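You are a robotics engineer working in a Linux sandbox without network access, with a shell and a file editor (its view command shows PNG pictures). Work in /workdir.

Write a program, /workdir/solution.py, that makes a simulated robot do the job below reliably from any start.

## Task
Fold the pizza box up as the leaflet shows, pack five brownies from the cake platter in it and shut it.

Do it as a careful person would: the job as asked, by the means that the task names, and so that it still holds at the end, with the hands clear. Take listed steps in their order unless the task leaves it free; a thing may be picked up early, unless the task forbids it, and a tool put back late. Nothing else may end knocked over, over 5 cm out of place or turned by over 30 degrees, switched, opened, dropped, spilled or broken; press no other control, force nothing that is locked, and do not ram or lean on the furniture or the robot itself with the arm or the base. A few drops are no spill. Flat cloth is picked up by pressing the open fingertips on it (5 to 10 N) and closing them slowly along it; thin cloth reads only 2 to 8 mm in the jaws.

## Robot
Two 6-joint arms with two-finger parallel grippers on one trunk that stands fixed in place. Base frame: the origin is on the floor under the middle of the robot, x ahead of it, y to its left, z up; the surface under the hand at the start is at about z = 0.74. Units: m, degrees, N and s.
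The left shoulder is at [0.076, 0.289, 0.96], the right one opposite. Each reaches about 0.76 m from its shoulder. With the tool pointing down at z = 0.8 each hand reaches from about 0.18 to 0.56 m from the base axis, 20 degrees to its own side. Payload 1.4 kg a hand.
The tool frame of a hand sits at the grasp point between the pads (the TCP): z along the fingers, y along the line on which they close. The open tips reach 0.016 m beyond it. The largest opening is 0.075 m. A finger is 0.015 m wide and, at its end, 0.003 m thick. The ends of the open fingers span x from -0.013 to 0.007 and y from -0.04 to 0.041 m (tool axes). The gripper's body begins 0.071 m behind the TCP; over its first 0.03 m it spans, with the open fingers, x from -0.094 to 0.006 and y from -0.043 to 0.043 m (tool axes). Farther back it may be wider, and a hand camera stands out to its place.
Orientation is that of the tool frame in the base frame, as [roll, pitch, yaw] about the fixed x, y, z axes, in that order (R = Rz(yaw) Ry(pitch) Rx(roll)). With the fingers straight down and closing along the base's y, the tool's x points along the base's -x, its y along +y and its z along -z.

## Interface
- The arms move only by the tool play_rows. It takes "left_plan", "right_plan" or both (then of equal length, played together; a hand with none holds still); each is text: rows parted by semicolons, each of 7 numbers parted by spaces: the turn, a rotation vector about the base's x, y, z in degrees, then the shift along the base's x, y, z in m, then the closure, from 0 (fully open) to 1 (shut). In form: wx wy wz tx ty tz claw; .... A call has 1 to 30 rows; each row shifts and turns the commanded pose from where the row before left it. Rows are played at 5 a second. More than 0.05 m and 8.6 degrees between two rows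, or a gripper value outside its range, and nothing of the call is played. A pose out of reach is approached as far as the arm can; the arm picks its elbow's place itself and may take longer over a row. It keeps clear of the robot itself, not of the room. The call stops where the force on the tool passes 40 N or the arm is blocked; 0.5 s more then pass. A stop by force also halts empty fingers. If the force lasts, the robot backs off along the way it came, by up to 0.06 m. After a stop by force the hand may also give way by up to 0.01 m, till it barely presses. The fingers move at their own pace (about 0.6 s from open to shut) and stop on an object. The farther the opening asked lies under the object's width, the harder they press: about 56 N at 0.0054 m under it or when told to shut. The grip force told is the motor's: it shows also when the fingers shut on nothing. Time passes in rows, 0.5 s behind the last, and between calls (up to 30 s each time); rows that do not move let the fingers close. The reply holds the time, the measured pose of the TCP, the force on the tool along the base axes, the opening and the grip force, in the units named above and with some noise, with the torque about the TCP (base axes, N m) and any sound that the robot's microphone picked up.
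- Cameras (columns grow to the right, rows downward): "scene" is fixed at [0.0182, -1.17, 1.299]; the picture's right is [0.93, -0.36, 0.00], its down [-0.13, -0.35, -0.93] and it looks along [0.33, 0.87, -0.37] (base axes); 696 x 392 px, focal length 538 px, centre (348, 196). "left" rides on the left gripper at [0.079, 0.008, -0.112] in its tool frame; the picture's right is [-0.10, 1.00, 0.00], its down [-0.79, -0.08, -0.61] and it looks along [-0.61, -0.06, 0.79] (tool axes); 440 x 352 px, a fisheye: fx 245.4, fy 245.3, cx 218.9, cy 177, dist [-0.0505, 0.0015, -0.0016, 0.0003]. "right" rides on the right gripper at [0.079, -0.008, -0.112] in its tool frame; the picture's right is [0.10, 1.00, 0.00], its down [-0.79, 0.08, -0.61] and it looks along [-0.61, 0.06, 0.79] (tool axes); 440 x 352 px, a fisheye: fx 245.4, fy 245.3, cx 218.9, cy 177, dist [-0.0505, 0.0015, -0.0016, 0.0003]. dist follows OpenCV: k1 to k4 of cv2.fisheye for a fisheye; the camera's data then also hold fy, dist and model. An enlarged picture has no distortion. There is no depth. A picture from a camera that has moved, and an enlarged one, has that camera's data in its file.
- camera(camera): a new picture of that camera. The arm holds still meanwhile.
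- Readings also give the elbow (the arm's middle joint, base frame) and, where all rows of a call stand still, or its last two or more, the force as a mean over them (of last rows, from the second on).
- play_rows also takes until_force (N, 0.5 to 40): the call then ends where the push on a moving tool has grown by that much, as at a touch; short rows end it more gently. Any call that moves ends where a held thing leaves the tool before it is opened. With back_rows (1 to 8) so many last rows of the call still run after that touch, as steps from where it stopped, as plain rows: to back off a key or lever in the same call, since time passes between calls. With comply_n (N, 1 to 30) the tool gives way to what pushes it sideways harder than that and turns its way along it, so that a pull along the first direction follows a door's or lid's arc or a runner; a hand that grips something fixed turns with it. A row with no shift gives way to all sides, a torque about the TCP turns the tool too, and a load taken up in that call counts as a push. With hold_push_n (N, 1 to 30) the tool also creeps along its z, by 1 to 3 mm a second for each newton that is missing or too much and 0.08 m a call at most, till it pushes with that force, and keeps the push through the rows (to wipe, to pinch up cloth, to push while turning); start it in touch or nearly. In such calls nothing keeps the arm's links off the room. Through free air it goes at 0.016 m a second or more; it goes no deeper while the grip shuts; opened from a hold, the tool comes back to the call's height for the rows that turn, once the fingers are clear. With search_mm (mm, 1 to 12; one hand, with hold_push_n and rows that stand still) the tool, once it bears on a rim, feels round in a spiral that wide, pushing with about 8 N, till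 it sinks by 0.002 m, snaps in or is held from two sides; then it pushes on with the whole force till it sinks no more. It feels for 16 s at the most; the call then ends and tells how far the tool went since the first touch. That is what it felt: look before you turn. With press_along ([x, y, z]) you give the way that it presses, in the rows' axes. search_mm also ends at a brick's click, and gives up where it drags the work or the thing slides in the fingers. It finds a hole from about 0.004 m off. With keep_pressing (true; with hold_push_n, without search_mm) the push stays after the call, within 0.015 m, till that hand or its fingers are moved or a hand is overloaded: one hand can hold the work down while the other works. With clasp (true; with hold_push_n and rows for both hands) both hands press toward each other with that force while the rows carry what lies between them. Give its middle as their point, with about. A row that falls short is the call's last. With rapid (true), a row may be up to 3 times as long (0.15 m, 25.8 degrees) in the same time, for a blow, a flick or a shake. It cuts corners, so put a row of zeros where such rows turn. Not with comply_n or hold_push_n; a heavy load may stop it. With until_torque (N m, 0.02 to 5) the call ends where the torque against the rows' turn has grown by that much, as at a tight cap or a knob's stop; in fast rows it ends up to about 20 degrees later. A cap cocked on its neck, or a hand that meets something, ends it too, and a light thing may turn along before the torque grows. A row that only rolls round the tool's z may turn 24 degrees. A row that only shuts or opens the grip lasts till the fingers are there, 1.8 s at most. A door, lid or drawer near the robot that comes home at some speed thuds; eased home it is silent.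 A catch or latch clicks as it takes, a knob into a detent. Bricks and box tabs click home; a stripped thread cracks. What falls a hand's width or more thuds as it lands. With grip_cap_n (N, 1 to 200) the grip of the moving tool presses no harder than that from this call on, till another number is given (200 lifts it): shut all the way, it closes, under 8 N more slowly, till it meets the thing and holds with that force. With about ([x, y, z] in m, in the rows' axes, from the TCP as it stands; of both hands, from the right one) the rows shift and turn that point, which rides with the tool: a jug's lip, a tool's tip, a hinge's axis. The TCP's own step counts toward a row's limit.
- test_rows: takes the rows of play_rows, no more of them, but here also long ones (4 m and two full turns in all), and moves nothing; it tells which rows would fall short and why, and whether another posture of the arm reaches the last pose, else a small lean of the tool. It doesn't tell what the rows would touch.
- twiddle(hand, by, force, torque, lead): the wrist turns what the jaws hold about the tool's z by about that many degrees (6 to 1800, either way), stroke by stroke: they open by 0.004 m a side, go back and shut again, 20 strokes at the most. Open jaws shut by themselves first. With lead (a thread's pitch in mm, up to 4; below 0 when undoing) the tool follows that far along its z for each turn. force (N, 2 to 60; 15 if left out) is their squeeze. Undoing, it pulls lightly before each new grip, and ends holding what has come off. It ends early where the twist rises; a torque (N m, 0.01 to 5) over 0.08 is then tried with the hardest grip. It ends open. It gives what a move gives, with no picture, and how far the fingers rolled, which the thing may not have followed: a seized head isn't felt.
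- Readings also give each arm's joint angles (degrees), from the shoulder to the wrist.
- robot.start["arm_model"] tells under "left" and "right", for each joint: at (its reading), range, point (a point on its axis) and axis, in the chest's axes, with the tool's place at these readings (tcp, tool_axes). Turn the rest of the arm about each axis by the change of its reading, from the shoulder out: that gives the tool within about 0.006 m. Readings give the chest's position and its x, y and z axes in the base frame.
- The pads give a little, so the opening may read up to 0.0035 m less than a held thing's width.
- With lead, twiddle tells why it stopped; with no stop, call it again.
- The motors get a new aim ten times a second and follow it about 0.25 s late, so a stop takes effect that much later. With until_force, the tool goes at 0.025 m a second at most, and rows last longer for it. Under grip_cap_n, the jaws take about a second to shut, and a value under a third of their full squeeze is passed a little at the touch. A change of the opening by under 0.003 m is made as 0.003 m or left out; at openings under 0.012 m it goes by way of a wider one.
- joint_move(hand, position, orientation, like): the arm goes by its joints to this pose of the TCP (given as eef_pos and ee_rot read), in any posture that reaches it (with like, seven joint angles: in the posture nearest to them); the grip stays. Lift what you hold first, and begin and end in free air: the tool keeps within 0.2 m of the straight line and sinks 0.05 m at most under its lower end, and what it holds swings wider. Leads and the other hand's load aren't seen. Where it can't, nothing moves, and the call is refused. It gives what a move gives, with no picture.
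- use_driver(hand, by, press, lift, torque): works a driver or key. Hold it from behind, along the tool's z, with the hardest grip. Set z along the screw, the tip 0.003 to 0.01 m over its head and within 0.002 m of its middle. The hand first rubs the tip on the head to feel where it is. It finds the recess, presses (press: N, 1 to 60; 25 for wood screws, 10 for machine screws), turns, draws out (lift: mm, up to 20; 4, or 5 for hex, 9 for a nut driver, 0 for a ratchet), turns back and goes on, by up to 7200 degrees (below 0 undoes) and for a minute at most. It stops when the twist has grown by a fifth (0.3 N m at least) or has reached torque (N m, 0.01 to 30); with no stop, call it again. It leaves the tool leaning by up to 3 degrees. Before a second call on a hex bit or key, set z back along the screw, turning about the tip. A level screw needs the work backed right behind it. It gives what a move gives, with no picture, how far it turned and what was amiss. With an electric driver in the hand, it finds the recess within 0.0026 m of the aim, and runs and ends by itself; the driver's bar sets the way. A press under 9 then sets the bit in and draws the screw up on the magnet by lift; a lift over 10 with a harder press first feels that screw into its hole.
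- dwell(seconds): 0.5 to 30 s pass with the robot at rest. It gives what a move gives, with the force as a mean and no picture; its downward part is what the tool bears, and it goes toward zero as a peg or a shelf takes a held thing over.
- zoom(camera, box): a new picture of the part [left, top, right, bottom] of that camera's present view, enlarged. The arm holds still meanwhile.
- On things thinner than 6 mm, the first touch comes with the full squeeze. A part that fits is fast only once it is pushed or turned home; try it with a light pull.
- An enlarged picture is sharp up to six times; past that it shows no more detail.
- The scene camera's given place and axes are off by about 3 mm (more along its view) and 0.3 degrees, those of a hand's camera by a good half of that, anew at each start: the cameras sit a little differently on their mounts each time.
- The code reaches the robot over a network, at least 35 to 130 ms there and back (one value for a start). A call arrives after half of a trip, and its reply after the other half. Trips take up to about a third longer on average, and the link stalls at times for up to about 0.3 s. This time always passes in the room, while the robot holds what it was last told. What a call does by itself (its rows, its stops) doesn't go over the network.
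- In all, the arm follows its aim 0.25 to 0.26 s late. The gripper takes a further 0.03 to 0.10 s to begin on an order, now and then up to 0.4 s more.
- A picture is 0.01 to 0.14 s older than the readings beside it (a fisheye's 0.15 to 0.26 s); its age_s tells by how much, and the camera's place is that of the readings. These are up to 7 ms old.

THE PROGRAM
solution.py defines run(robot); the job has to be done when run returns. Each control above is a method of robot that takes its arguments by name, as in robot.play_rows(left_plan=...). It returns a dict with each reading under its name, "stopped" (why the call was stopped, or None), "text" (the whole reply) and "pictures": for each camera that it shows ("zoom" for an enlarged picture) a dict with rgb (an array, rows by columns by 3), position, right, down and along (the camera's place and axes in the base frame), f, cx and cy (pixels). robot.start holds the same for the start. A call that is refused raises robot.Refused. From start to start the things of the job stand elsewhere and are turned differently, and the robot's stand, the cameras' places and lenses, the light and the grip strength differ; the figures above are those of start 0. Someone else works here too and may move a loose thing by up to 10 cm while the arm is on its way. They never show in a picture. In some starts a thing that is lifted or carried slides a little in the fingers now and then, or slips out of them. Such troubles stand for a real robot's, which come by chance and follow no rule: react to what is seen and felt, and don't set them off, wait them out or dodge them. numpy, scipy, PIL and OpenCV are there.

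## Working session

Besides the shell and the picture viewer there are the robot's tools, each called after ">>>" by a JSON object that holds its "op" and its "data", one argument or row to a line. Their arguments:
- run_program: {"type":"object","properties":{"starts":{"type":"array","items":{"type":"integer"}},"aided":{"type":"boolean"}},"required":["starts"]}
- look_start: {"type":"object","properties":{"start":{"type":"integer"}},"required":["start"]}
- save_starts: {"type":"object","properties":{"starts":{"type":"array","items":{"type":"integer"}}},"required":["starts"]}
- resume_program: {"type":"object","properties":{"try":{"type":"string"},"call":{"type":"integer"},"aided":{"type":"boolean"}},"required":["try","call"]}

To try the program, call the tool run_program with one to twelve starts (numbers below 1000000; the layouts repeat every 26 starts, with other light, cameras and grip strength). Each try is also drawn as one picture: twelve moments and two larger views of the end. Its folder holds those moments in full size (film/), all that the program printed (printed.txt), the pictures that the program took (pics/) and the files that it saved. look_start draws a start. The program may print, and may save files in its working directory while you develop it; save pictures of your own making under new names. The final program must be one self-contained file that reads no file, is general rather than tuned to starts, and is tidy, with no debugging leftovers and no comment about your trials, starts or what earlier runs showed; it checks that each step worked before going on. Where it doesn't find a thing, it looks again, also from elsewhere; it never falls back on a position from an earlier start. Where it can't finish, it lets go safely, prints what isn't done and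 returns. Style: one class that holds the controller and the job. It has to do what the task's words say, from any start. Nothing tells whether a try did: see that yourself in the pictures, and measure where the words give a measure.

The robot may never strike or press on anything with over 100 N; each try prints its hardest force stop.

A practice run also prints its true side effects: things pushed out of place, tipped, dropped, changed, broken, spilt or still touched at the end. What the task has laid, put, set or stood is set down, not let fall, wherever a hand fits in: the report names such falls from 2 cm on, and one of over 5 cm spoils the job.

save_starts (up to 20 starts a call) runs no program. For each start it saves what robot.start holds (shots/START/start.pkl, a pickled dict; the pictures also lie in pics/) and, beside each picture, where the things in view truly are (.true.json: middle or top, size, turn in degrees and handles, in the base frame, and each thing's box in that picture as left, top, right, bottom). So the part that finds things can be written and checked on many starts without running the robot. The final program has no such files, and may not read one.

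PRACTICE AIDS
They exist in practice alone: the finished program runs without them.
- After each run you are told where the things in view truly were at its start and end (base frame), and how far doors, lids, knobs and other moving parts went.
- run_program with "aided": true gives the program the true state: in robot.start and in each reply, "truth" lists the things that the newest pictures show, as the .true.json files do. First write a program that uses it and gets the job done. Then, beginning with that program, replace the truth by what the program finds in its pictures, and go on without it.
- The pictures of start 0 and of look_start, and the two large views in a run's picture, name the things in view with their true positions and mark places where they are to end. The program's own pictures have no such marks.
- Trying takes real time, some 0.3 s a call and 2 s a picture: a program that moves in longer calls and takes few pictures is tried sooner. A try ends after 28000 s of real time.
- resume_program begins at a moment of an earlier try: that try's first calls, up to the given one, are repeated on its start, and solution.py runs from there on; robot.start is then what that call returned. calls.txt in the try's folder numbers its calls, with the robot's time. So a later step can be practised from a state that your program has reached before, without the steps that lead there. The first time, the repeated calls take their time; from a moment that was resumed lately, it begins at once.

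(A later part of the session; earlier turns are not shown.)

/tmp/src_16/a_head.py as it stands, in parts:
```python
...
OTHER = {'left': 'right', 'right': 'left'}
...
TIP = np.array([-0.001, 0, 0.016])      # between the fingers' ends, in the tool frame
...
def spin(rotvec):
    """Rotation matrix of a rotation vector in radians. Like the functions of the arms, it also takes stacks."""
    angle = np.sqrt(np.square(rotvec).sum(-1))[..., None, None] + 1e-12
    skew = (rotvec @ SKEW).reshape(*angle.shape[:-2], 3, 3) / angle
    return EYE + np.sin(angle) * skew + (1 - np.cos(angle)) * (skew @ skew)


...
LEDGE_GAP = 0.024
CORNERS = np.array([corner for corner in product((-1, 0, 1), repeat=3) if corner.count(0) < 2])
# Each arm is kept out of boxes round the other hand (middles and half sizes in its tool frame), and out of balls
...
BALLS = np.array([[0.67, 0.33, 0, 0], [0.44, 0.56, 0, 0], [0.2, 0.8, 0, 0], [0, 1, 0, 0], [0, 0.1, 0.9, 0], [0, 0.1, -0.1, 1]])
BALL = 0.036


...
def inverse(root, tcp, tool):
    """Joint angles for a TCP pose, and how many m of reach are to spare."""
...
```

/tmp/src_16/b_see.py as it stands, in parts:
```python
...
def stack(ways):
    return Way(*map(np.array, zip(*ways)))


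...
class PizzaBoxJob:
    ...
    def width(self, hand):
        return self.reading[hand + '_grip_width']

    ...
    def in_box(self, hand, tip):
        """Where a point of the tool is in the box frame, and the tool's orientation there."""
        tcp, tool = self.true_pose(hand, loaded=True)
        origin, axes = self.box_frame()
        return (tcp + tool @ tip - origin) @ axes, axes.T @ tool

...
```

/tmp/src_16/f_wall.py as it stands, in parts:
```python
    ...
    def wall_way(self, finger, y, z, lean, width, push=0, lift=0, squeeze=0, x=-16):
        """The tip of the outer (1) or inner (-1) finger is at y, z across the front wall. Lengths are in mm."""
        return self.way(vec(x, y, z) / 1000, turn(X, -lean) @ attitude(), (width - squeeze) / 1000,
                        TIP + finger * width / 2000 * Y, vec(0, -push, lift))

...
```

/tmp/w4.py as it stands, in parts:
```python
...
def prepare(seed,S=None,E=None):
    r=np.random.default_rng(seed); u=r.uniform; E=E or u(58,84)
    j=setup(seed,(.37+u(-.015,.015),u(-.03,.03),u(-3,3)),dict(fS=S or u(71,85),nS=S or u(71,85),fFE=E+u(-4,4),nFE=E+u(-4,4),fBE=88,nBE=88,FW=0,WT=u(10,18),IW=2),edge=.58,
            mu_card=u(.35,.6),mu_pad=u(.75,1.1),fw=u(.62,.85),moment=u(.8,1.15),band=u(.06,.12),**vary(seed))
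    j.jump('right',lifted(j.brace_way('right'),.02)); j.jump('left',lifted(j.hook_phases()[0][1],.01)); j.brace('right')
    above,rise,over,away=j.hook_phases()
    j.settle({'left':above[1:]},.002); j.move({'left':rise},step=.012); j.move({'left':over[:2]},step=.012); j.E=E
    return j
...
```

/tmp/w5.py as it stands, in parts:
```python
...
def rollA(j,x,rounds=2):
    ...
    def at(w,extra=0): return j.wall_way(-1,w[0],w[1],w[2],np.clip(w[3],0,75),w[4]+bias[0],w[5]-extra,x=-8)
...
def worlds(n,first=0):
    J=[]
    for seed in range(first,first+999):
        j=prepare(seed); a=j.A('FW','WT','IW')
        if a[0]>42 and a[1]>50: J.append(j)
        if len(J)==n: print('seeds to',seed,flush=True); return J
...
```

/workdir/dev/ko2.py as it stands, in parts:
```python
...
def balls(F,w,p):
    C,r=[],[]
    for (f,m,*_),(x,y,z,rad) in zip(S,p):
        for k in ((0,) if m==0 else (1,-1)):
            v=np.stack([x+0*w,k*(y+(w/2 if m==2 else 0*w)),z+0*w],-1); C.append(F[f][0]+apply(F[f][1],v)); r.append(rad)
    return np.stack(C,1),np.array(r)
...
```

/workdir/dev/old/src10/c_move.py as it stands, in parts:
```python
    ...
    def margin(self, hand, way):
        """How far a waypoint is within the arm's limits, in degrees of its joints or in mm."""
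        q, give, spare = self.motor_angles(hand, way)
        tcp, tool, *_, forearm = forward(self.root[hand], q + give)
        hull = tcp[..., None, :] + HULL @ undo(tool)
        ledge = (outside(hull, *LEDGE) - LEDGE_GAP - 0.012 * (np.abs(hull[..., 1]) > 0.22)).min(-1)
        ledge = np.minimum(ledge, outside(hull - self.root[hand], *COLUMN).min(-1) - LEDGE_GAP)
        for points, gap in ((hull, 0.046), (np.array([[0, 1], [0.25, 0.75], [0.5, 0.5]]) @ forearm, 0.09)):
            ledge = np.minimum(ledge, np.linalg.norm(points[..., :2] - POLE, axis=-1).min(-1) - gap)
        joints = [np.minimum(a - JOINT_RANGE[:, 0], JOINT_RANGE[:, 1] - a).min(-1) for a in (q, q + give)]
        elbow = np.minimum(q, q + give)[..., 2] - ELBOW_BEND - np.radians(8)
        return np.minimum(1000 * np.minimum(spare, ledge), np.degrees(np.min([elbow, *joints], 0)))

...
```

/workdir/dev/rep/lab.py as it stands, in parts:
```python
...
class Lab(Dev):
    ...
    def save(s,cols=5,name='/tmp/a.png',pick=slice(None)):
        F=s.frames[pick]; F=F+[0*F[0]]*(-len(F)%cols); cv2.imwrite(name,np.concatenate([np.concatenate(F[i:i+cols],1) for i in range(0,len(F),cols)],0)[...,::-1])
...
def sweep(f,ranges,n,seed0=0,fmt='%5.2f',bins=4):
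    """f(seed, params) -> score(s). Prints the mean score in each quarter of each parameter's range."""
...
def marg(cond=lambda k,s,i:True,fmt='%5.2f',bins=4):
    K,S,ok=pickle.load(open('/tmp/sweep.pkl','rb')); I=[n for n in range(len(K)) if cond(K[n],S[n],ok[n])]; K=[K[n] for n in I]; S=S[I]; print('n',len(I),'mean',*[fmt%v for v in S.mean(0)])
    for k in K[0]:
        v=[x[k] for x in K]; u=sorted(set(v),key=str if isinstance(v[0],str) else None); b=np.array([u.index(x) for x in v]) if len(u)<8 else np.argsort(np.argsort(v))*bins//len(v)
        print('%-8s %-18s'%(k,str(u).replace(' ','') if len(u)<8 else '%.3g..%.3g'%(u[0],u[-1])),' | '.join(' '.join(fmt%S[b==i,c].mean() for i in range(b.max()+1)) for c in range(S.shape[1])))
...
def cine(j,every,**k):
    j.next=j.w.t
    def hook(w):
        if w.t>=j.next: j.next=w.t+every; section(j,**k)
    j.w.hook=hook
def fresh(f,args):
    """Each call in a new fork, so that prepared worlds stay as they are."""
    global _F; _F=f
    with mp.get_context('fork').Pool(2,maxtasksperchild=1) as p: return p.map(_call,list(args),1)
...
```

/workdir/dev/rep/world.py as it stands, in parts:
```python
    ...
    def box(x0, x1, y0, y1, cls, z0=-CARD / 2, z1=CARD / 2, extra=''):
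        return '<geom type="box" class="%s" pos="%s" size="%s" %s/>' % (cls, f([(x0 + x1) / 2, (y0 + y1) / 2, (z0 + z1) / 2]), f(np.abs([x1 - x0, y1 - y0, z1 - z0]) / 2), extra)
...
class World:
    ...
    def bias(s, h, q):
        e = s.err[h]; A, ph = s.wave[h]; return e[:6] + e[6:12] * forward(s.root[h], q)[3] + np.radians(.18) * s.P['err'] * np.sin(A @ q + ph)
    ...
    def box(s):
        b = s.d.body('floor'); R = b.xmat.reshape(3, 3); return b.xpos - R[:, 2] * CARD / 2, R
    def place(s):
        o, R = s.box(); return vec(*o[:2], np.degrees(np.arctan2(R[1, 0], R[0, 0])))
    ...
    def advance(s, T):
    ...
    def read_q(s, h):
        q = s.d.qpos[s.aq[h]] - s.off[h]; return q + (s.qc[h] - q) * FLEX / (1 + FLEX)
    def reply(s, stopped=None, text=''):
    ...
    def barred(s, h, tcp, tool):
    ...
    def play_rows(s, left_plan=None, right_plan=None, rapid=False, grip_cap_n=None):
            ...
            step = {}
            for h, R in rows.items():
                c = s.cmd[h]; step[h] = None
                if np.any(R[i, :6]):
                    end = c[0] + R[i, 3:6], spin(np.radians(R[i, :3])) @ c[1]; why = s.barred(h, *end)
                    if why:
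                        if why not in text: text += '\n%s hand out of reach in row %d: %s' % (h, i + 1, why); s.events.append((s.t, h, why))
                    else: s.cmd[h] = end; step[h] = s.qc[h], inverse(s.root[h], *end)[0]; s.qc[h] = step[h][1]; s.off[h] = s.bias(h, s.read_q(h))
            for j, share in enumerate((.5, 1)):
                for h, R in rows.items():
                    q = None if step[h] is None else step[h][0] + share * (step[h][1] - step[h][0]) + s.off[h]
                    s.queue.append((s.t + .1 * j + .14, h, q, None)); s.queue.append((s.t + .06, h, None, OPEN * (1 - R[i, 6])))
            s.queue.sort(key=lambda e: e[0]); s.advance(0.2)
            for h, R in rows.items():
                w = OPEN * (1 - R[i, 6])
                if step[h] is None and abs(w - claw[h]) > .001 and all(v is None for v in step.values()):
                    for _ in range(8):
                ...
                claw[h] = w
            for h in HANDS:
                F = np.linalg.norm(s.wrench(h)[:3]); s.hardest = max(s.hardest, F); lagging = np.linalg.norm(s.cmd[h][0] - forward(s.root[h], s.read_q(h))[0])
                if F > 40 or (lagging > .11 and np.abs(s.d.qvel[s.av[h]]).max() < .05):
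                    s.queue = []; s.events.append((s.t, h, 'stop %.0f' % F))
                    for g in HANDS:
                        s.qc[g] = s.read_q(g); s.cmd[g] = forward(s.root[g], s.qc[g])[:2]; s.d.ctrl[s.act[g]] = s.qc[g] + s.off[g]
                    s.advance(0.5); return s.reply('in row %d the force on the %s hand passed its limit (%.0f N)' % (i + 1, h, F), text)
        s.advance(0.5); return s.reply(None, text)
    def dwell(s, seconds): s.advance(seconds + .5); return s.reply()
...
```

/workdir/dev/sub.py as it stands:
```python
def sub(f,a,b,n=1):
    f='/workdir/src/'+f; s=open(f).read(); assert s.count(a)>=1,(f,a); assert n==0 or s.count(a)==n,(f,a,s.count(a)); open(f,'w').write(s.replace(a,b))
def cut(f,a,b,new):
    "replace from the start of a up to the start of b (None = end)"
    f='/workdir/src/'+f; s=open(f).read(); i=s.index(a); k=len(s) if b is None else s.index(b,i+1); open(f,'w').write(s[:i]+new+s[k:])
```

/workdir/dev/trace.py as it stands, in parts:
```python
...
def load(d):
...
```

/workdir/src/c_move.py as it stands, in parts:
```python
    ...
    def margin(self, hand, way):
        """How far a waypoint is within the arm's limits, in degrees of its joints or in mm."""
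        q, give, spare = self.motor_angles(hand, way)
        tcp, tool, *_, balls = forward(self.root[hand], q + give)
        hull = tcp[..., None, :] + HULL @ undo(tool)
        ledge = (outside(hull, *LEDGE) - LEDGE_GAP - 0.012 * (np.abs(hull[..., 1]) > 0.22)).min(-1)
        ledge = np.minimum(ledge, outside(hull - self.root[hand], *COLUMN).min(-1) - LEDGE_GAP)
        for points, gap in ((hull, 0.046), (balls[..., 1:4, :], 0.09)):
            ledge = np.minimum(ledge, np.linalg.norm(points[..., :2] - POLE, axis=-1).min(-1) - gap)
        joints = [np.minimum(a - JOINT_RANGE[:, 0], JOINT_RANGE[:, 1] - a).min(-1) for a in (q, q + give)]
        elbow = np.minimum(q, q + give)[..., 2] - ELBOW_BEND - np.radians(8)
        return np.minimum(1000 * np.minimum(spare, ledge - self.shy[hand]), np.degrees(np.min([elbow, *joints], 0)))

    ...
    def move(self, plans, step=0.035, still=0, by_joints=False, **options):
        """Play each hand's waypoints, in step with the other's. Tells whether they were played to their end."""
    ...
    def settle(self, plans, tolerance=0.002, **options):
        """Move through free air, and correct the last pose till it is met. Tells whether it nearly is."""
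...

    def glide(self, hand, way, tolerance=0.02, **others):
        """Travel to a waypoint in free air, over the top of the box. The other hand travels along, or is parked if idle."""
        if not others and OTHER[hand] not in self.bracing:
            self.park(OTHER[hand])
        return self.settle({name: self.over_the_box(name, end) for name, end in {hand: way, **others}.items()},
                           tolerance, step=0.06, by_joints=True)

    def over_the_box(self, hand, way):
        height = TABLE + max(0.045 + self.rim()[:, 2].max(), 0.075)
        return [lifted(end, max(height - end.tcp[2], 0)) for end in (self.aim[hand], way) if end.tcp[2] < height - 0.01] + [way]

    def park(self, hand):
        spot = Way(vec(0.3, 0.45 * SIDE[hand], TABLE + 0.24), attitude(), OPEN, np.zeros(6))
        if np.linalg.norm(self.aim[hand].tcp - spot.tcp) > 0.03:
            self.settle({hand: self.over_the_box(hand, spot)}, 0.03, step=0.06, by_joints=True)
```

```bash
cd /workdir; sed -n 118,140p src/a_head.py; cat dev/rep/geo.py | head -5; python3 - <<'E'
exec(open('/tmp/sub.py').read())
cut('c_move.py','    def glide(self','    def over_the_box(self','''    def glide(self, hand, way, tolerance=0.02):
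        """Travel to a waypoint in free air, over the top of the box. The other hand is parked first, if it is idle."""
        if OTHER[hand] not in self.bracing:
            self.park(OTHER[hand])
        return self.settle({hand: self.over_the_box(hand, way)}, tolerance, step=0.06, by_joints=True)

''')
p='/workdir/dev/rep/world.py'; s=open(p).read()
a=s.index("                    if why:\n"); b=s.index("            for j, share in enumerate((.5, 1)):")
s=s[:a]+'''                    if why:
                        for f in (.8, .6, .4, .2, 0):
                            end = c[0] + f * R[i, 3:6], spin(f * np.radians(R[i, :3])) @ c[1]
                            if not f or not s.barred(h, *end): break
                        text += '\\n%s hand out of reach, approached as far as the arm can: row %d (row %d: %s; short by %.3f m and %.1f degrees)' % (h, i + 1, i + 1, why, (1 - f) * np.linalg.norm(R[i, 3:6]), round((1 - f) * np.linalg.norm(R[i, :3]))); s.events.append((s.t, h, why))
                    s.cmd[h] = end; step[h] = s.qc[h], inverse(s.root[h], *end)[0]; s.qc[h] = step[h][1]; s.off[h] = s.bias(h, s.read_q(h))
'''+s[b:]
s=s.replace("        s.advance(0.5); return s.reply(None, text)","            if text: break\n        s.advance(0.5); return s.reply(None, text)")
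open(p,'w').write(s)
E
grep -h "out of reach" runs/05[4-8]_start*/log.txt | sed 's/.*hand out of reach/OOR/' | sed 's/[0-9.]\+/N/g' | sort | uniq -c
```

```text
    q = np.moveaxis(q, -1, 0)[..., None]
    swing = spin(q[0] * Z)
    outward, across, up = swing[..., 0], swing[..., 1], swing[..., 2]
    shoulder = root + 0.02 * outward
    elbow = shoulder + UPPER_ARM * (np.sin(q[1]) * outward + np.cos(q[1]) * Z)
    slope = q[1] + q[2] - ELBOW_BEND
    wrist = elbow + FOREARM * (np.sin(slope) * outward + np.cos(slope) * Z)
    link = swing @ spin((q[1] + q[2] + q[3]) * Y)
    centre = wrist + WRIST * link[..., 2]
    tool = link @ spin(q[4] * X) @ spin(q[5] * Z)
    tcp = centre + tool @ WRIST_TO_TCP
    points = np.stack([shoulder - 0.02 * outward, shoulder, elbow, wrist, centre, centre], -2)
    axes = np.stack([up, across, across, across, link[..., 0], tool[..., 2]], -2)
    jacobian = undo(np.concatenate([cross(axes, tcp[..., None, :] - points), axes], -1))
    middles = np.stack([shoulder, (shoulder + elbow) / 2, (elbow + wrist) / 2, centre, centre, (centre + tcp) / 2], -2)
    moments = BORNE @ middles - BORNE.sum(1)[:, None] * points
    balls = BALLS @ np.stack([elbow, wrist, centre, centre - 0.068 * link[..., 0]], -2)
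    return tcp, tool, jacobian, (cross(moments, -9.8 * Z) * axes).sum(-1), balls


def inverse(root, tcp, tool):
    """Joint angles for a TCP pose, and how many m of reach are to spare."""
    x, y, z = np.moveaxis(tcp - tool @ WRIST_TO_TCP - root, -1, 0)
# frozen copy of the geometry, so that the replica does not change with the program
exec(open('/workdir/dev/rep/head0.py').read())
     12 OOR, approached as far as the arm can: row N (row N: joint N at its end (N is at the shoulder); short by N m and N degrees)
     37 OOR, approached as far as the arm can: row N (row N: the arm would meet the other arm; short by N m and N degrees)
     53 OOR, approached as far as the arm can: row N (row N: the arm would meet the robot's body; short by N m and N degrees)
```

```bash
cd /workdir; touch /tmp/evoA.stop; python3 - <<'E'
exec(open('/tmp/sub.py').read())
cut('a_head.py','CORNERS = np.array([corner','BALL = 0.036\n','')
sub('a_head.py','BALL = 0.036\n','')
sub('a_head.py','    balls = BALLS @ np.stack([elbow, wrist, centre, centre - 0.068 * link[..., 0]], -2)\n','    forearm = np.stack([wrist + share * (elbow - wrist) for share in (0, 0.2, 0.44)], -2)\n')
sub('a_head.py','.sum(-1), balls','.sum(-1), forearm')
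sub('c_move.py','tcp, tool, *_, balls = forward','tcp, tool, *_, forearm = forward')
sub('c_move.py','(balls[..., 1:4, :], 0.09)','(forearm, 0.09)')
E
sed -n 110,116p src/a_head.py; grep -n "balls" src/*.py; sleep 45; tail -4 /tmp/w5.out; python3 -c "
import numpy as np; np.set_printoptions(suppress=True); print(np.load('/tmp/evoA.npy').round(2))"; cat /tmp/e.py; cat dev/mk.sh; cat dev/dev.py 2>/dev/null | head -120
```

```text
    """TCP position and orientation, Jacobian, the joints' torque from the arm's weight, and the arm's balls."""
    q = np.moveaxis(q, -1, 0)[..., None]
    swing = spin(q[0] * Z)
    outward, across, up = swing[..., 0], swing[..., 1], swing[..., 2]
    shoulder = root + 0.02 * outward
    elbow = shoulder + UPPER_ARM * (np.sin(q[1]) * outward + np.cos(q[1]) * Z)
    slope = q[1] + q[2] - ELBOW_BEND
src/a_head.py:110:    """TCP position and orientation, Jacobian, the joints' torque from the arm's weight, and the arm's balls."""
 [ 69.   56.7  18.3  61.8  -0.4 -11.9]
 [ 58.7  40.5   4.4  33.9   3.3  -7.4]
 [ 64.3  19.4   6.6  28.2  -1.2  -2.6]
 [  0.1   5.   44.    0.    0.    0. ]]
[[ 99.32  74.55  14.91  50.     0.09  -0.47]
 [ 94.63  71.95  36.51  70.34   0.3   -2.21]
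 [ 80.57  74.82  50.51  55.51   3.31  -0.24]
 [ 78.33  57.22  28.82  44.51  -0.47  -7.97]
 [ 68.96  56.65  18.28  61.76  -0.38 -11.88]
 [ 58.71  40.52   4.36  33.86   3.34  -7.42]
 [ 64.33  19.44   6.6   28.24  -1.21  -2.57]
 [  0.07   5.    44.     0.     0.     0.  ]]
def run(robot): main(robot, lambda j: j.go(), retire=True)
#!/bin/bash
cd /workdir; cat src/[a-y]_*.py dev/wrap.py $1 > solution.py; cp solution.py /tmp/job.py; python3 -m py_compile solution.py && rm -rf __pycache__
```

```bash
cd /workdir; sed -i "s/the joints' torque from the arm's weight, and the arm's balls\./the joints' torque from the arm's weight, and spots on the forearm./" src/a_head.py; cat dev/wrap.py; dev/mk.sh /tmp/e.py; head -3 /tmp/w5.out; grep -c . /tmp/w5.out; ps aux | grep w5.py | head -3
cat > /tmp/w6.py <<'E'
exec(open('/tmp/w5.py').read().split("if __name__")[0])
J=worlds(1,int(sys.argv[1])); j=J[0]; print(j.E, j.A('FW','WT','IW')); cine(j,.55,y0=30,y1=170,z1=100,k=1.4); print(np.round(rollA(j,np.load('/tmp/evoA.npy')),1)); print(len(j.frames)); j.save(6,pick=slice(0,30))
E
python3 /tmp/w6.py 100
```

```text
# ---------------------------------------------------------------- DEV
import os, sys, pickle, glob, traceback
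np.set_printoptions(precision=1, suppress=True, linewidth=220)
START = int(re.findall(r'start(\d+)', os.getcwd())[-1]) if 'start' in os.getcwd() else -1
START_DRY = '/dry' in os.getcwd()
def short(n): return {'front wall':'FW','wall top':'WT','inner wall':'IW','back wall':'BW','lid':'L','flap':'FL'}.get(n) or n[0]+''.join(w[0] for w in n.split()[1:]).upper()
def own(n): return n[10:].replace('left', 'far').replace('right', 'near').replace('lid wing', 'wing').replace('lid flap', 'flap')
def pad(j):
    n = TILT + 1 - len(j.state); j.state = np.pad(j.state, (0, n)); j.spread = np.pad(j.spread, (0, n))
class Spy:
    def __init__(s, robot):
        s.r, s.start, s.n, s.Refused = robot, robot.start, 0, robot.Refused
        s.ang, s.seen, s.box, s.br, s.t, s.tilt = {}, {}, None, [], 0, 0; s.trace = [(0, 'start', {}, {a: b for a, b in robot.start.items() if a not in ('pictures', 'truth')})]; s.take(robot.start)
    def take(s, r):
        s.t = r.get('time_s', s.t); T = r.get('truth') or []
        s.seen = {own(t['name']): t['now'] for t in T if 'now' in t}; s.ang.update(s.seen)
        for t in T:
            if t['name'] == 'pizza box': s.box = vec(*t['centre'][:2], (t['yaw'] + 360) % 360 - 180); s.tilt = t['tilt']
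        b = [t for t in T if t['name'] == 'brownie']
        if b: s.br = b
    def __getattr__(s, name):
        def f(**k):
            r = getattr(s.r, name)(**k); s.n += 1; s.take(r); s.last = r; s.trace.append((s.n, name, k, {a: b for a, b in r.items() if a not in ('pictures', 'truth')})); return r
        return f
class Dev(PizzaBoxJob):
    SAVE = None
    def __init__(s, robot, resume=None):
        s.out = open('log.txt', 'w', buffering=1); s.snaps = {}; s.pics = []; s.told = {}
        super().__init__(Spy(robot))
        if resume:
            S = pickle.load(open(glob.glob('/workdir/runs/%s_start%d' % (resume, START))[0] + '/snaps.pkl', 'rb'))
            t = min(S, key=lambda t: abs(t - robot.start['time_s'])); d = pickle.loads(S[t]); s.robot.n = d.pop('n'); s.robot.ang = {**d.pop('ang'), **s.robot.ang}
            d['aim'] = {h: Way(*w) for h, w in d['aim'].items()}; d['bracing'] = set(d['bracing']); s.__dict__.update(d); pad(s); s.snaps[t] = S[t]; s.say('resumed at call', s.robot.n, 't', t, robot.start['time_s'])
    def say(s, *a): print(*a, file=s.out)
    def keep(s):
        d = {k: v for k, v in s.__dict__.items() if k not in ('robot', 'out', 'snaps', 'pics', 'told', 'hold', 'out_dir')}
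        d['aim'] = {h: tuple(w) for h, w in s.aim.items()}
        d['reading'] = {k: v for k, v in s.reading.items() if k != 'pictures'}
        s.snaps[s.robot.t] = pickle.dumps({**d, 'n': s.robot.n, 'ang': dict(s.robot.ang)})
    def where(s):
        fr = [f for f in traceback.extract_stack() if f.name not in ('move', 'where', 'observe', 'head', 'settle', 'glide', 'look', 'plan', '<module>', 'run', 'main')]
        return '%s:%d' % (fr[-1].name[:9], fr[-1].lineno) if fr else ''
    def head(s):
        R = s.robot; ch = {n: v for n, v in R.seen.items() if abs(v - s.told.get(n, 0)) >= 1}; s.told.update(ch)
        b = '' if R.box is None else ' B%.0f,%.0f,%.1f%s' % (R.box[0] * 1e3, R.box[1] * 1e3, R.box[2], ' tilt%s' % R.tilt if R.tilt else '')
        if b == s.told.get('b'): b = ''
        else: s.told['b'] = b
        return '#%d t%.0f %s%s %s' % (R.n, R.t, s.where(), b, ' '.join('%s=%.0f' % (short(n), v) for n, v in ch.items()))
    def move(s, plans, *a, **k):
        ok = super().move(plans, *a, **k); o = ''
        if START_DRY:
            for h, w in plans.items():
                m = s.margin(h, stack(w))
                if m.min() < 2: o += ' MARG%s%.0f@%d/%d' % (h[0], m.min(), m.argmin(), len(m))
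            g = s.between(s.occupied('left', s.aim['left'], True), s.occupied('right', s.aim['right'], True))
            if g < 5: o += ' GAP%.0f' % g
        for h in plans:
            p, T = s.in_box(h, TIP + (s.FINGER(h) if hasattr(s, 'FINGER') else 0)); F = np.array(s.reading[h + '_contact_force']) @ s.box_frame()[1]
            o += ' |%s %.0f,%.0f,%.0f w%.1f g%.0f F%.0f,%.0f,%.0f' % (h[0], *p * 1e3, s.width(h) * 1e3, s.reading[h + '_gripper_force'], *F)
        x = [l for l in s.reading['text'].split('\n') if 'out of reach' in l or 'ound' in l[:8] or 'hear' in l or 'lick' in l]
        s.say(s.head() + o, (s.reading['stopped'] or '')[-110:], *[l[-150:] for l in x]); s.keep()
        return ok
    def rebase(s, *a, **k):
        super().rebase(*a, **k)
        if len(s.aim) == 2: s.keep()
    def observe(s, hand, picture):
        s.pics.append(dict(n=s.robot.n, hand=hand, pic=picture, state=s.state.copy(), spread=s.spread.copy(), reading={k: v for k, v in s.reading.items() if k not in ('pictures', 'truth')}, aim=dict(s.aim), sighted=set(s.sighted), ang=dict(s.robot.ang), box=s.robot.box))
        ok = super().observe(hand, picture); R = s.robot; e = s.state[BOX]
        A = ' '.join('%s~%.0f(%.0f)±%.0f' % (short(n), s.angle(n), R.ang.get(n, 0), s.doubt(n)) for n in HINGES if max(abs(s.angle(n)), abs(R.ang.get(n, 0))) > 1.5)
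        s.say(s.head(), 'SEE', hand[0], 'ok' if ok else 'FAIL', '%.2f %d %s' % (s.match[0], s.match[1], 'anew' * s.match[2]), 'est %.0f,%.0f,%.1f' % (e[0] * 1e3, e[1] * 1e3, np.degrees(e[2])), A); s.keep()
        return ok
    def plan(s, choices, places=None, *a):
        import time; t = time.process_time(); sc, c, p = r = super().plan(choices, places, *a); A = getattr(c.phases, 'args', ())[:4]
        eul = lambda T: Rotation.from_matrix(T @ np.diag([-1., 1, -1])).as_euler('zxy', degrees=True).round()
        if len(choices) > 1 or places is not None or s.where().startswith('arrange'): s.say('PLAN', s.where(), 's%.0f %s %s' % (sc, (p * [1e3, 1e3, 57.3]).round() if places is not None else '-', c.hand[0]), *[eul(x) if np.ndim(x) == 2 else x for x in A], 'cpu%.1f' % (time.process_time() - t))
        if sc < 0 and places is None and s.where().startswith('arrange'):
            for c2 in choices[:3]: s.say('   WHY', s.why(c2.hand, stack([w for ph in c2.phases() for w in ph])))
        return r
    def why(s, hand, way):
        q, give, spare = s.motor_angles(hand, way); tcp, tool, *_, balls = forward(s.root[hand], q + give); hull = tcp[..., None, :] + HULL @ undo(tool)
        P = dict(ledge=1e3 * (outside(hull, *LEDGE) - LEDGE_GAP - 0.012 * (np.abs(hull[..., 1]) > 0.22)).min(-1), col=1e3 * (outside(hull - s.root[hand], *COLUMN).min(-1) - LEDGE_GAP), spare=1e3 * spare, table=s.over_table(way), all=s.margin(hand, way))
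        for k, v in enumerate(np.degrees(np.minimum(q + give - JOINT_RANGE[:, 0], JOINT_RANGE[:, 1] - q - give)).T): P['j%d' % (k + 1)] = v
        return ' '.join('%s%.0f@%d' % (k + '=', v.min(), v.argmin()) for k, v in P.items() if v.min() < 8)
    def settle(s, plans, tolerance=0.002, **k):
        ok = super().settle(plans, tolerance, **k)
        if not ok: s.say('MISS', *['%s %.0f' % (h[0], 1e3 * np.linalg.norm(s.aim[h].tcp - w[-1].tcp)) for h, w in plans.items()])
        return ok
    def go(s, last=99):
        s.stage = getattr(s, 'stage', 0)
        for name, step in s.steps()[s.stage:last]:
            step(); s.stage += 1; s.mark('stage%d' % s.stage)
            if s.stage == 1: s.say('EDGES table %.3f platter %.3f loose' % (s.table_edge, s.platter_edge), np.array(s.loose) * [1e3, 1e3, 1, 10])
            pickle.dump(s.snaps, open('snaps.pkl', 'wb'))
    def mark(s, tag):
        R = s.robot; m = 'MARK %s #%d t%.0f ' % (tag, R.n, R.t) + ' '.join('%s=%.0f' % (short(n), v) for n, v in R.ang.items() if abs(v) > 1.5); s.say(m); START >= 0 and print(m if tag in ('stop', 'end') else ' '.join(m.split()[1:4]), end='; '); s.keep()
def main(robot, steps, resume=None, cls=None, retire=False):
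    j = (cls or Dev)(robot, resume)
    try: steps(j)
    except GiveUp as e: print('GIVEUP', e); j.say('GIVEUP', e)
    except Exception: print(traceback.format_exc()[-700:]); j.say(traceback.format_exc())
    if retire:
        try: j.mark('stop'); j.retire()
        except Exception: print(traceback.format_exc()[-700:]); j.say(traceback.format_exc())
    j.mark('end'); pickle.dump(j.robot.trace, open('trace.pkl', 'wb')); pickle.dump(j.snaps, open('snaps.pkl', 'wb')); pickle.dump([{**p, 'aim': {h: tuple(w) for h, w in p['aim'].items()}} for p in j.pics], open('pics.pkl', 'wb'))
seeds to 51
0 38s [  0.7   0.4  77.2  62.2  52.9 106.3   0.8  16.2]
1 77s [  0.9   0.5  79.9  64.9  57.6 105.5   0.9  16.6]
55
agent    21328  0.0  0.0   4320  2656 ?        S    04:42   0:00 grep w5.py
seeds to 101
82.5318451458744 [53.2 61.9 17.3]
[  2.3   1.   90.2  89.7  48.7 104.9   0.   13.5]
25
```

View /tmp/a.png

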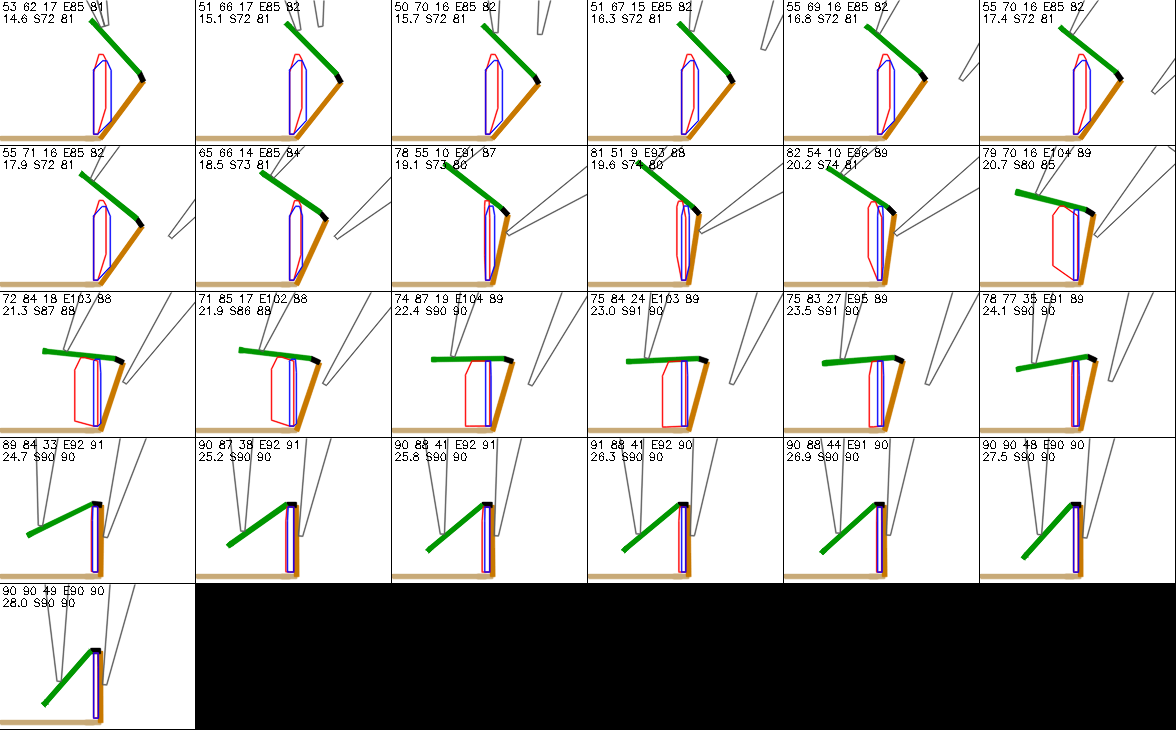

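```bash
cd /workdir; grep -n "click" dev/rep/world.py | cut -c1-260; cat > /tmp/w7.py <<'E'
exec(open('/tmp/w5.py').read().split("if __name__")[0])
XA=np.load('/tmp/evoA.npy')
def ready(n,first):
    J=[]
    for seed in range(first,first+999):
        j=prepare(seed); a=j.A('FW','WT','IW')
        if a[0]>42 and a[1]>50:
            r=rollA(j,XA); print(seed,np.round(r,1),flush=True)
            if r[1]: J.append(j)
        if len(J)==n: return J
def seat(j,k):
    p0=j.w.place(); at=lambda *w: j.wall_way(-1,*w,x=-8); t=j.w.t
    ok=j.move({'left':[at(80,k['z0'],k['lean']/2,24,-1,-3),at(91,k['z0'],k['lean'],16,-k['push']/2,-2)._replace(width=.004)]},step=.008,still=3,grip_cap_n=k['cap'])
    a0=j.A('FW','WT','IW')
    ok=ok and j.move({'left':[at(93,k['z1'],k['lean'],14,-k['push'],-k['press'])._replace(width=0)]},step=k['step'],still=3)
    a=j.A('FW','WT','IW'); w=j.width('left'); z=j.in_box('left',TIP)[0][2]; j.move({'left':[at(85,z*1e3+2,k['lean']/2,27)]},still=2,grip_cap_n=200); b=j.A('FW','WT','IW')
    held=b[0]>85 and b[1]+b[2]>170
    return held,sum(j.w.clicked)/2,a0[1]/100,a[1]/100,(a.sum()-200)/100,ok,w*100,z*100,np.abs(j.w.place()-p0)@[100,100,.2]
if __name__=='__main__':
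    J=ready(16,200); r=np.random.default_rng(1); R=dict(z0=(16,34),z1=(6,18),lean=(-14,4),cap=(8,30),push=(0,9),press=(8,30),step=(.003,.008))
    K=[{k:r.uniform(*v) for k,v in R.items()} for _ in range(480)]; S=np.array(fresh(lambda i:seat(J[i%16],K[i]),range(len(K))),float)
    pickle.dump((K,S,list(range(len(K)))),open('/tmp/sweep.pkl','wb')); print('held click WT0 WT tot ok w z moved'); marg(fmt='%4.2f'); print([S[i::16,0].mean().round(1) for i in range(16)])
E
time python3 /tmp/w7.py
```

```text
87:        s.heard, s.clicked, s.hardest, s.t, s.events, s.hook = [], [False, False], 0, 0.0, [], None
142:            if not all(s.clicked) and d.qpos[s.hq[1]] > 1.39 and d.qpos[s.hq[0]] > 1.4:
146:                    if not s.clicked[i] and p[2] < 0.0024 and p[1] > .088: s.clicked[i] = True; s.heard.append('click')
202 [-0.1  0.  85.5 29.2  1.  98.2  0.  13.5]
204 [  1.3   1.   88.2  68.2  84.6 127.9   1.   20. ]
205 [ -0.5   0.   91.   27.7  75.5 132.2   1.   20. ]
206 [ -0.5   0.   90.3  25.6  78.2 133.1   1.   19.4]
207 [  2.3   1.   90.3  86.7  60.5 104.6   0.   13.1]
210 [ -0.5   0.   88.6  47.8  60.6 134.5   1.   20.4]
211 [  2.3   1.   90.3  89.1  60.6 103.1   0.   13.5]
213 [ 2.5  1.  89.  90.7 52.8 95.7  0.  13.5]
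214 [  2.4   1.   90.4  87.5  56.5 102.3   0.   13.7]
215 [  1.7   1.   90.3  85.   61.9 121.1   1.   19.6]
217 [  2.3   1.   89.8  90.   49.8 103.3   0.   13.3]
218 [-0.1  0.  86.6 28.   0.4 97.9  0.  13.3]
219 [  2.3   1.   90.5  89.2  57.  104.6   0.   13.3]
220 [  2.3   1.   90.5  89.4  51.6 103.1   0.   13.1]
222 [  2.3   1.   90.4  88.9  60.4 104.7   0.   13.5]
224 [ 2.5  1.  90.2 89.  58.6 94.   0.  13.1]
225 [ 2.5  1.  90.5 87.5 58.3 95.8  0.  13.3]
226 [  1.6   1.   88.2  75.8  77.1 116.3   1.   20.2]
229 [ 0.   0.  65.2 23.5 57.9 92.4  0.  13.7]
233 [ 2.5  1.  88.6 87.  62.4 95.8  0.  13.3]
234 [ 2.2  1.  88.4 85.2 63.6 99.9  1.  20.2]
235 [ 2.5  1.  88.7 89.  57.5 97.   0.  13.5]
held click WT0 WT tot ok w z moved
n 480 mean 0.27 0.70 0.79 0.83 0.68 0.97 1.33 2.04 0.05
z0       16..34             0.31 0.29 0.22 0.27 | 0.68 0.71 0.63 0.78 | 0.79 0.79 0.79 0.79 | 0.82 0.83 0.83 0.83 | 0.68 0.67 0.69 0.68 | 0.97 0.97 0.96 0.96 | 1.36 1.35 1.30 1.31 | 1.90 2.02 2.01 2.24 | 0.04 0.05 0.05 0.06
z1       6.03..18           0.28 0.20 0.28 0.33 | 0.82 0.62 0.69 0.67 | 0.79 0.79 0.79 0.80 | 0.83 0.82 0.83 0.83 | 0.68 0.68 0.68 0.68 | 0.98 0.98 0.93 0.97 | 1.36 1.34 1.31 1.32 | 1.96 1.98 2.14 2.10 | 0.04 0.05 0.06 0.05
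lean     -13.9..4           0.04 0.17 0.28 0.60 | 0.53 0.63 0.78 0.86 | 0.77 0.77 0.78 0.84 | 0.81 0.81 0.83 0.86 | 0.69 0.68 0.69 0.65 | 0.98 1.00 0.99 0.89 | 1.63 1.42 1.13 1.16 | 2.14 2.11 1.95 1.98 | 0.02 0.02 0.04 0.11
cap      8.02..30           0.28 0.33 0.28 0.19 | 0.62 0.72 0.73 0.73 | 0.81 0.79 0.79 0.78 | 0.83 0.83 0.83 0.82 | 0.63 0.68 0.70 0.71 | 0.97 0.99 0.95 0.95 | 1.60 1.31 1.22 1.20 | 1.82 2.10 2.10 2.16 | 0.04 0.04 0.06 0.06
push     0.00339..8.99      0.24 0.32 0.28 0.25 | 0.67 0.77 0.69 0.68 | 0.80 0.79 0.79 0.78 | 0.82 0.82 0.83 0.83 | 0.67 0.68 0.68 0.69 | 0.98 0.97 0.97 0.93 | 1.37 1.32 1.34 1.29 | 1.99 2.05 2.04 2.09 | 0.03 0.04 0.05 0.08
press    8.09..29.9         0.27 0.20 0.35 0.27 | 0.60 0.65 0.76 0.79 | 0.79 0.79 0.79 0.79 | 0.81 0.82 0.83 0.84 | 0.67 0.68 0.68 0.68 | 0.98 0.98 0.97 0.93 | 1.36 1.30 1.34 1.33 | 2.23 2.10 1.98 1.86 | 0.04 0.06 0.05 0.05
step     0.003..0.00798     0.30 0.28 0.28 0.23 | 0.75 0.71 0.66 0.68 | 0.79 0.80 0.80 0.78 | 0.82 0.83 0.83 0.82 | 0.68 0.67 0.67 0.69 | 0.97 0.97 0.97 0.94 | 1.30 1.33 1.38 1.32 | 1.99 2.06 2.03 2.10 | 0.04 0.05 0.05 0.05
[np.float64(0.0), np.float64(0.4), np.float64(0.4), np.float64(0.4), np.float64(0.3), np.float64(0.3), np.float64(0.1), np.float64(0.4), np.float64(0.2), np.float64(0.3), np.float64(0.3), np.float64(0.2), np.float64(0.2), np.float64(0.3), np.float64(0.4), np.float64(0.2)]
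real	8m6.998s
user	14m7.128s
sys	0m8.917s
```

```bash
cd /workdir; sed -n 136,150p dev/rep/world.py | cut -c1-300; grep -n "tab\|slot" dev/rep/world.py | cut -c1-330; cat > /tmp/w8.py <<'E'
exec(open('/tmp/w7.py').read().split("if __name__")[0])
j=ready(1,213)[0]; cine(j,.33,y0=50,y1=130,z1=70,k=2.4); print(np.round(seat(j,dict(z0=22,z1=10,lean=-5,cap=14,push=5,press=22,step=.006)),2)); print(len(j.frames)); j.save(6,pick=slice(0,30))
E
python3 /tmp/w8.py
```

```text
            for h in HANDS:
                a = s.act[h][-1] + 1; w = 2 * d.qpos[s.fq[h][0]]; v = 0.0028 if s.cap[h] > 50 else 0.0015 if s.cap[h] >= 8 else 0.0008
                s.wnow[h] = min(max(s.wnow[h] + min(max((s.wgoal[h] if s.wgoal[h] > 1e-4 or w > .005 else -.0003) - s.wnow[h], -v), 0.0028), w - 0.0056), w + 0.0056); d.ctrl[a] = s.wnow[h] / 2; m.actuator_forcerange[a, 0] = -2 * s.cap[h] * (1.15 if s.cap[h] < 18 else 1)
            q = d.qpos[s.allq]; m.dof_frictionloss[s.allv] = s.fric * (1 + .3 * np.sin(170 * q + s.phase[0]) + .3 * np.sin(61 * q + s.phase[1])) * np.where(np.abs(d.qvel[s.allv]) < .002, 1.25, 1)
            d.qfrc_applied[s.allv] = s.fric * .35 * np.sin(23 * q + s.phase[2])
            s.hinges(); mujoco.mj_step(m, d, n); s.t += 0.02
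            if not all(s.clicked) and d.qpos[s.hq[1]] > 1.39 and d.qpos[s.hq[0]] > 1.4:
                o, R = s.box(); b = d.body('inner wall')
                for i, k in enumerate((1, -1)):
                    p = (b.xpos + b.xmat.reshape(3, 3) @ vec(k * .053, .0512, 0) - o) @ R
                    if not s.clicked[i] and p[2] < 0.0024 and p[1] > .088: s.clicked[i] = True; s.heard.append('click')
            if s.hook: s.hook(s)
    def read_q(s, h):
        q = s.d.qpos[s.aq[h]] - s.off[h]; return q + (s.qc[h] - q) * FLEX / (1 + FLEX)
    def reply(s, stopped=None, text=''):
6:P0 = dict(density=0.75, moment=1.0, keep=0.58, band=0.07, damp=0.012, mu_table=0.55, mu_pad=0.75, mu_card=0.45, dt=0.002, imp=0.998, tc=0.006,
7:          impratio=10, arm_fric=1.15, err=1.0, arm=4e-5, ear=1.0, noslip=0, cham=0.0, hard=0.02, fw=1.0, slot=(0.0905, 0.0968))
26:        p = PANELS[name]; o = p.outline[:, :2] - p.hinge[:2]; s0, s1 = P['slot']
53:    world = box(bx - .386, bx + .5, -.8, .8, 'table', .7, TABLE, 'name="table"') + box(bx - .035, bx + .035, by - .2, by + .2, 'table', TABLE, TABLE + .007, 'name="platter"')
60:<default class="table"><geom friction="%g" priority="1" contype="2" conaffinity="13" rgba="0.55 0.55 0.57 1"/></default>
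66:        P['dt'], P['impratio'], P['noslip'], soft, P['density'] / CARD, P['mu_card'], P['mu_table'], P['mu_pad'], ''.join(meshes), bodies, world,
75:        for k, sp in (('moment', .15), ('keep', .03), ('mu_table', .1), ('mu_pad', .08)): P[k] *= 1 + sp * rng.uniform(-1, 1)Traceback (most recent call last):
  File "/tmp/w8.py", line 1, in <module>
    exec(open('/tmp/w7.py').read().split("if __name__")[0])
    ~~~~^^^^^^^^^^^^^^^^^^^^^^^^^^^^^^^^^^^^^^^^^^^^^^^^^^^
  File "<string>", line 1
    exec(open('/tmp/w5.py').read().split("
                                         ^
SyntaxError: unterminated string literal (detected at line 1)
```

View /tmp/a.png

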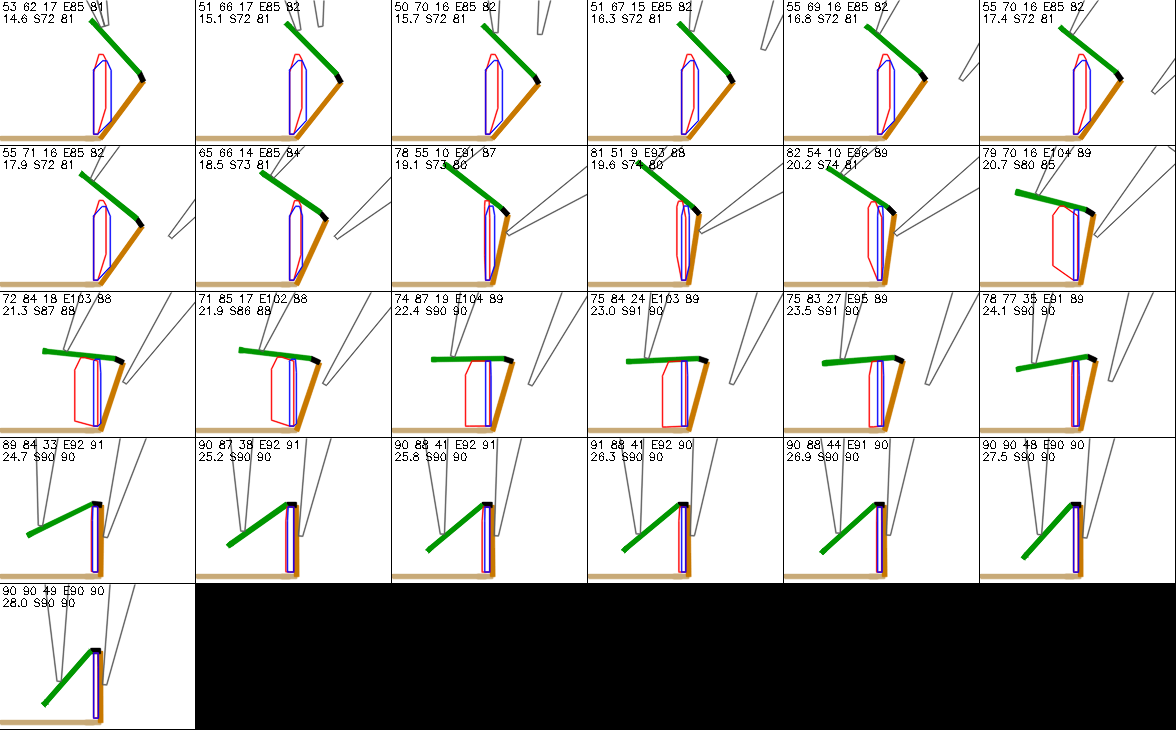

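```bash
cd /workdir; sed -i '1s/.*/exec(open("\/tmp\/w7.py").read().rsplit("if __na"+"me__",1)[0])/' /tmp/w8.py; sed -n 22,50p dev/rep/world.py | cut -c1-330; python3 /tmp/w8.py
```

```text
        return '<geom type="mesh" mesh="m%d" class="%s" %s %s/>' % (len(meshes) - 1, cls, 'name="%s"' % name if name else '', '' if mass is None else 'mass="%g"' % mass)
    def box(x0, x1, y0, y1, cls, z0=-CARD / 2, z1=CARD / 2, extra=''):
        return '<geom type="box" class="%s" pos="%s" size="%s" %s/>' % (cls, f([(x0 + x1) / 2, (y0 + y1) / 2, (z0 + z1) / 2]), f(np.abs([x1 - x0, y1 - y0, z1 - z0]) / 2), extra)
    def panel(name):
        p = PANELS[name]; o = p.outline[:, :2] - p.hinge[:2]; s0, s1 = P['slot']
        if name == 'floor':
            g = box(-.0964, .0964, -.1015, s0, 'card') + box(-.0964, .0964, s1, .1015, 'card') + ''.join(box(a, b, s0, s1, 'card') for a, b in ((-.0964, -.074), (-.033, .033), (.074, .0964)))
        elif name == 'inner wall':
            g = box(-.094, .094, 0, .0482, 'card') + ''.join(box(k * .037, k * .07, .0482, .0512, 'card') for k in (1, -1))
        elif len(o) == 4 and name != 'flap': g = box(o[:, 0].min(), o[:, 0].max(), o[:, 1].min(), o[:, 1].max(), 'card')
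        else: g = mesh(prism(o), 'card')
        if p.parent is None: head = '<body name="floor" pos="0.4 0 0.7415"><freejoint name="box"/>'
        else:
            L = LENGTH.get(name) or LENGTH[name.split()[-1]]
            head = '<body name="%s" pos="%s"><joint name="%s" axis="%s" damping="%g" armature="%g" range="%s" solreflimit="0.006 1" solimplimit="0.99 0.999 0.01" solimpfriction="0.99 0.999 0.001" frictionloss="0.001" stiffness="0.1"/>' % (
                name, f(p.hinge - PANELS[p.parent].hinge), name, f(np.cross(p.outward, Z)), P['damp'] * L / .2, P['arm'] * (4 if name.split()[-1] in ('ear', 'wing') else 1.5), '-1.5 1.6' if name == 'wall top' else '-2.5 3.05')
        return head + g + ''.join(panel(c) for c in NAMES if PANELS[c].parent == name) + '</body>'
    def arm(h):
        I = lambda m, p: '<inertial mass="%g" pos="%s" diaginertia="%s"/>' % (m, f(p), f([m * 0.004] * 3))
        J = lambda k, ax: '<joint name="%s%d" axis="%s" armature="%g" damping="%g" frictionloss="0.1" solimpfriction="0.999 0.9999 0.001" solreffriction="0.004 1"/>' % (h, k, ax, (0.032, 0.004)[k > 2], (5, 1.2)[k > 2])
        fore = FOREARM * vec(-np.sin(ELBOW_BEND), 0, np.cos(ELBOW_BEND)); fingers = ''
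        for k in (1, -1):
            c = P['cham']; v = [(x, k * y, z) for z in (0.016 - c, -0.066) for x in (0.007, -0.0196 + 0.6 * z) for y in (0, 0.0062 - 0.2 * z)]
            if c: v += [(x, k * y, 0.016) for x in (0.007 - 2.5 * c, -0.01 + 2.5 * c) for y in (0.6 * c, 0.003 - 0.6 * c)]
            fingers += '<body name="%sf%d" gravcomp="1">%s<joint name="%sf%d" type="slide" axis="0 %d 0" range="0 0.0375" armature="0.3" damping="25" solreflimit="0.004 1" solimplimit="0.99 0.999 0.001"/>%s</body>' % (h, k, I(0.05, NONE), h, k, k, mesh(v, 'pad', '%sf%d' % (h, k)))
        body = (box(-.094, .006, -.043, .043, 'hull', -.104, -.071) + box(-.08, -.008, -.036, .036, 'hull', -.2, -.104) + box(.0, .097, -.012, .012, 'stick', -.15, -.118))
        return ('<body name="{h}0" pos="%s" gravcomp="1">%s%s<body pos="0.02 0 0" gravcomp="1">%s%s<body pos="0 0 %g" gravcomp="1">%s%s<body pos="%s" gravcomp="1">%s%s'
                '<body pos="0 0 %g" gravcomp="1">%s%s<body gravcomp="1">%s%s<body name="{h}" pos="%s" gravcomp="1">%s%s%s' + '</body>' * 7).format(h=h) % (
            f(roots[h]), I(.5, NONE), J(0, '0 0 1'), I(1.5, [0, 0, .13]), J(1, '0 1 0'), UPPER_ARM, I(1, fore / 2), J(2, '0 1 0'), f(fore), I(.45, [0, 0, .05]), J(3, '0 1 0'),
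213 [ 2.5  1.  89.  90.7 52.8 95.7  0.  13.5]
[0.  1.  0.8 0.9 0.7 1.  1.1 1.8 0. ]
24
```

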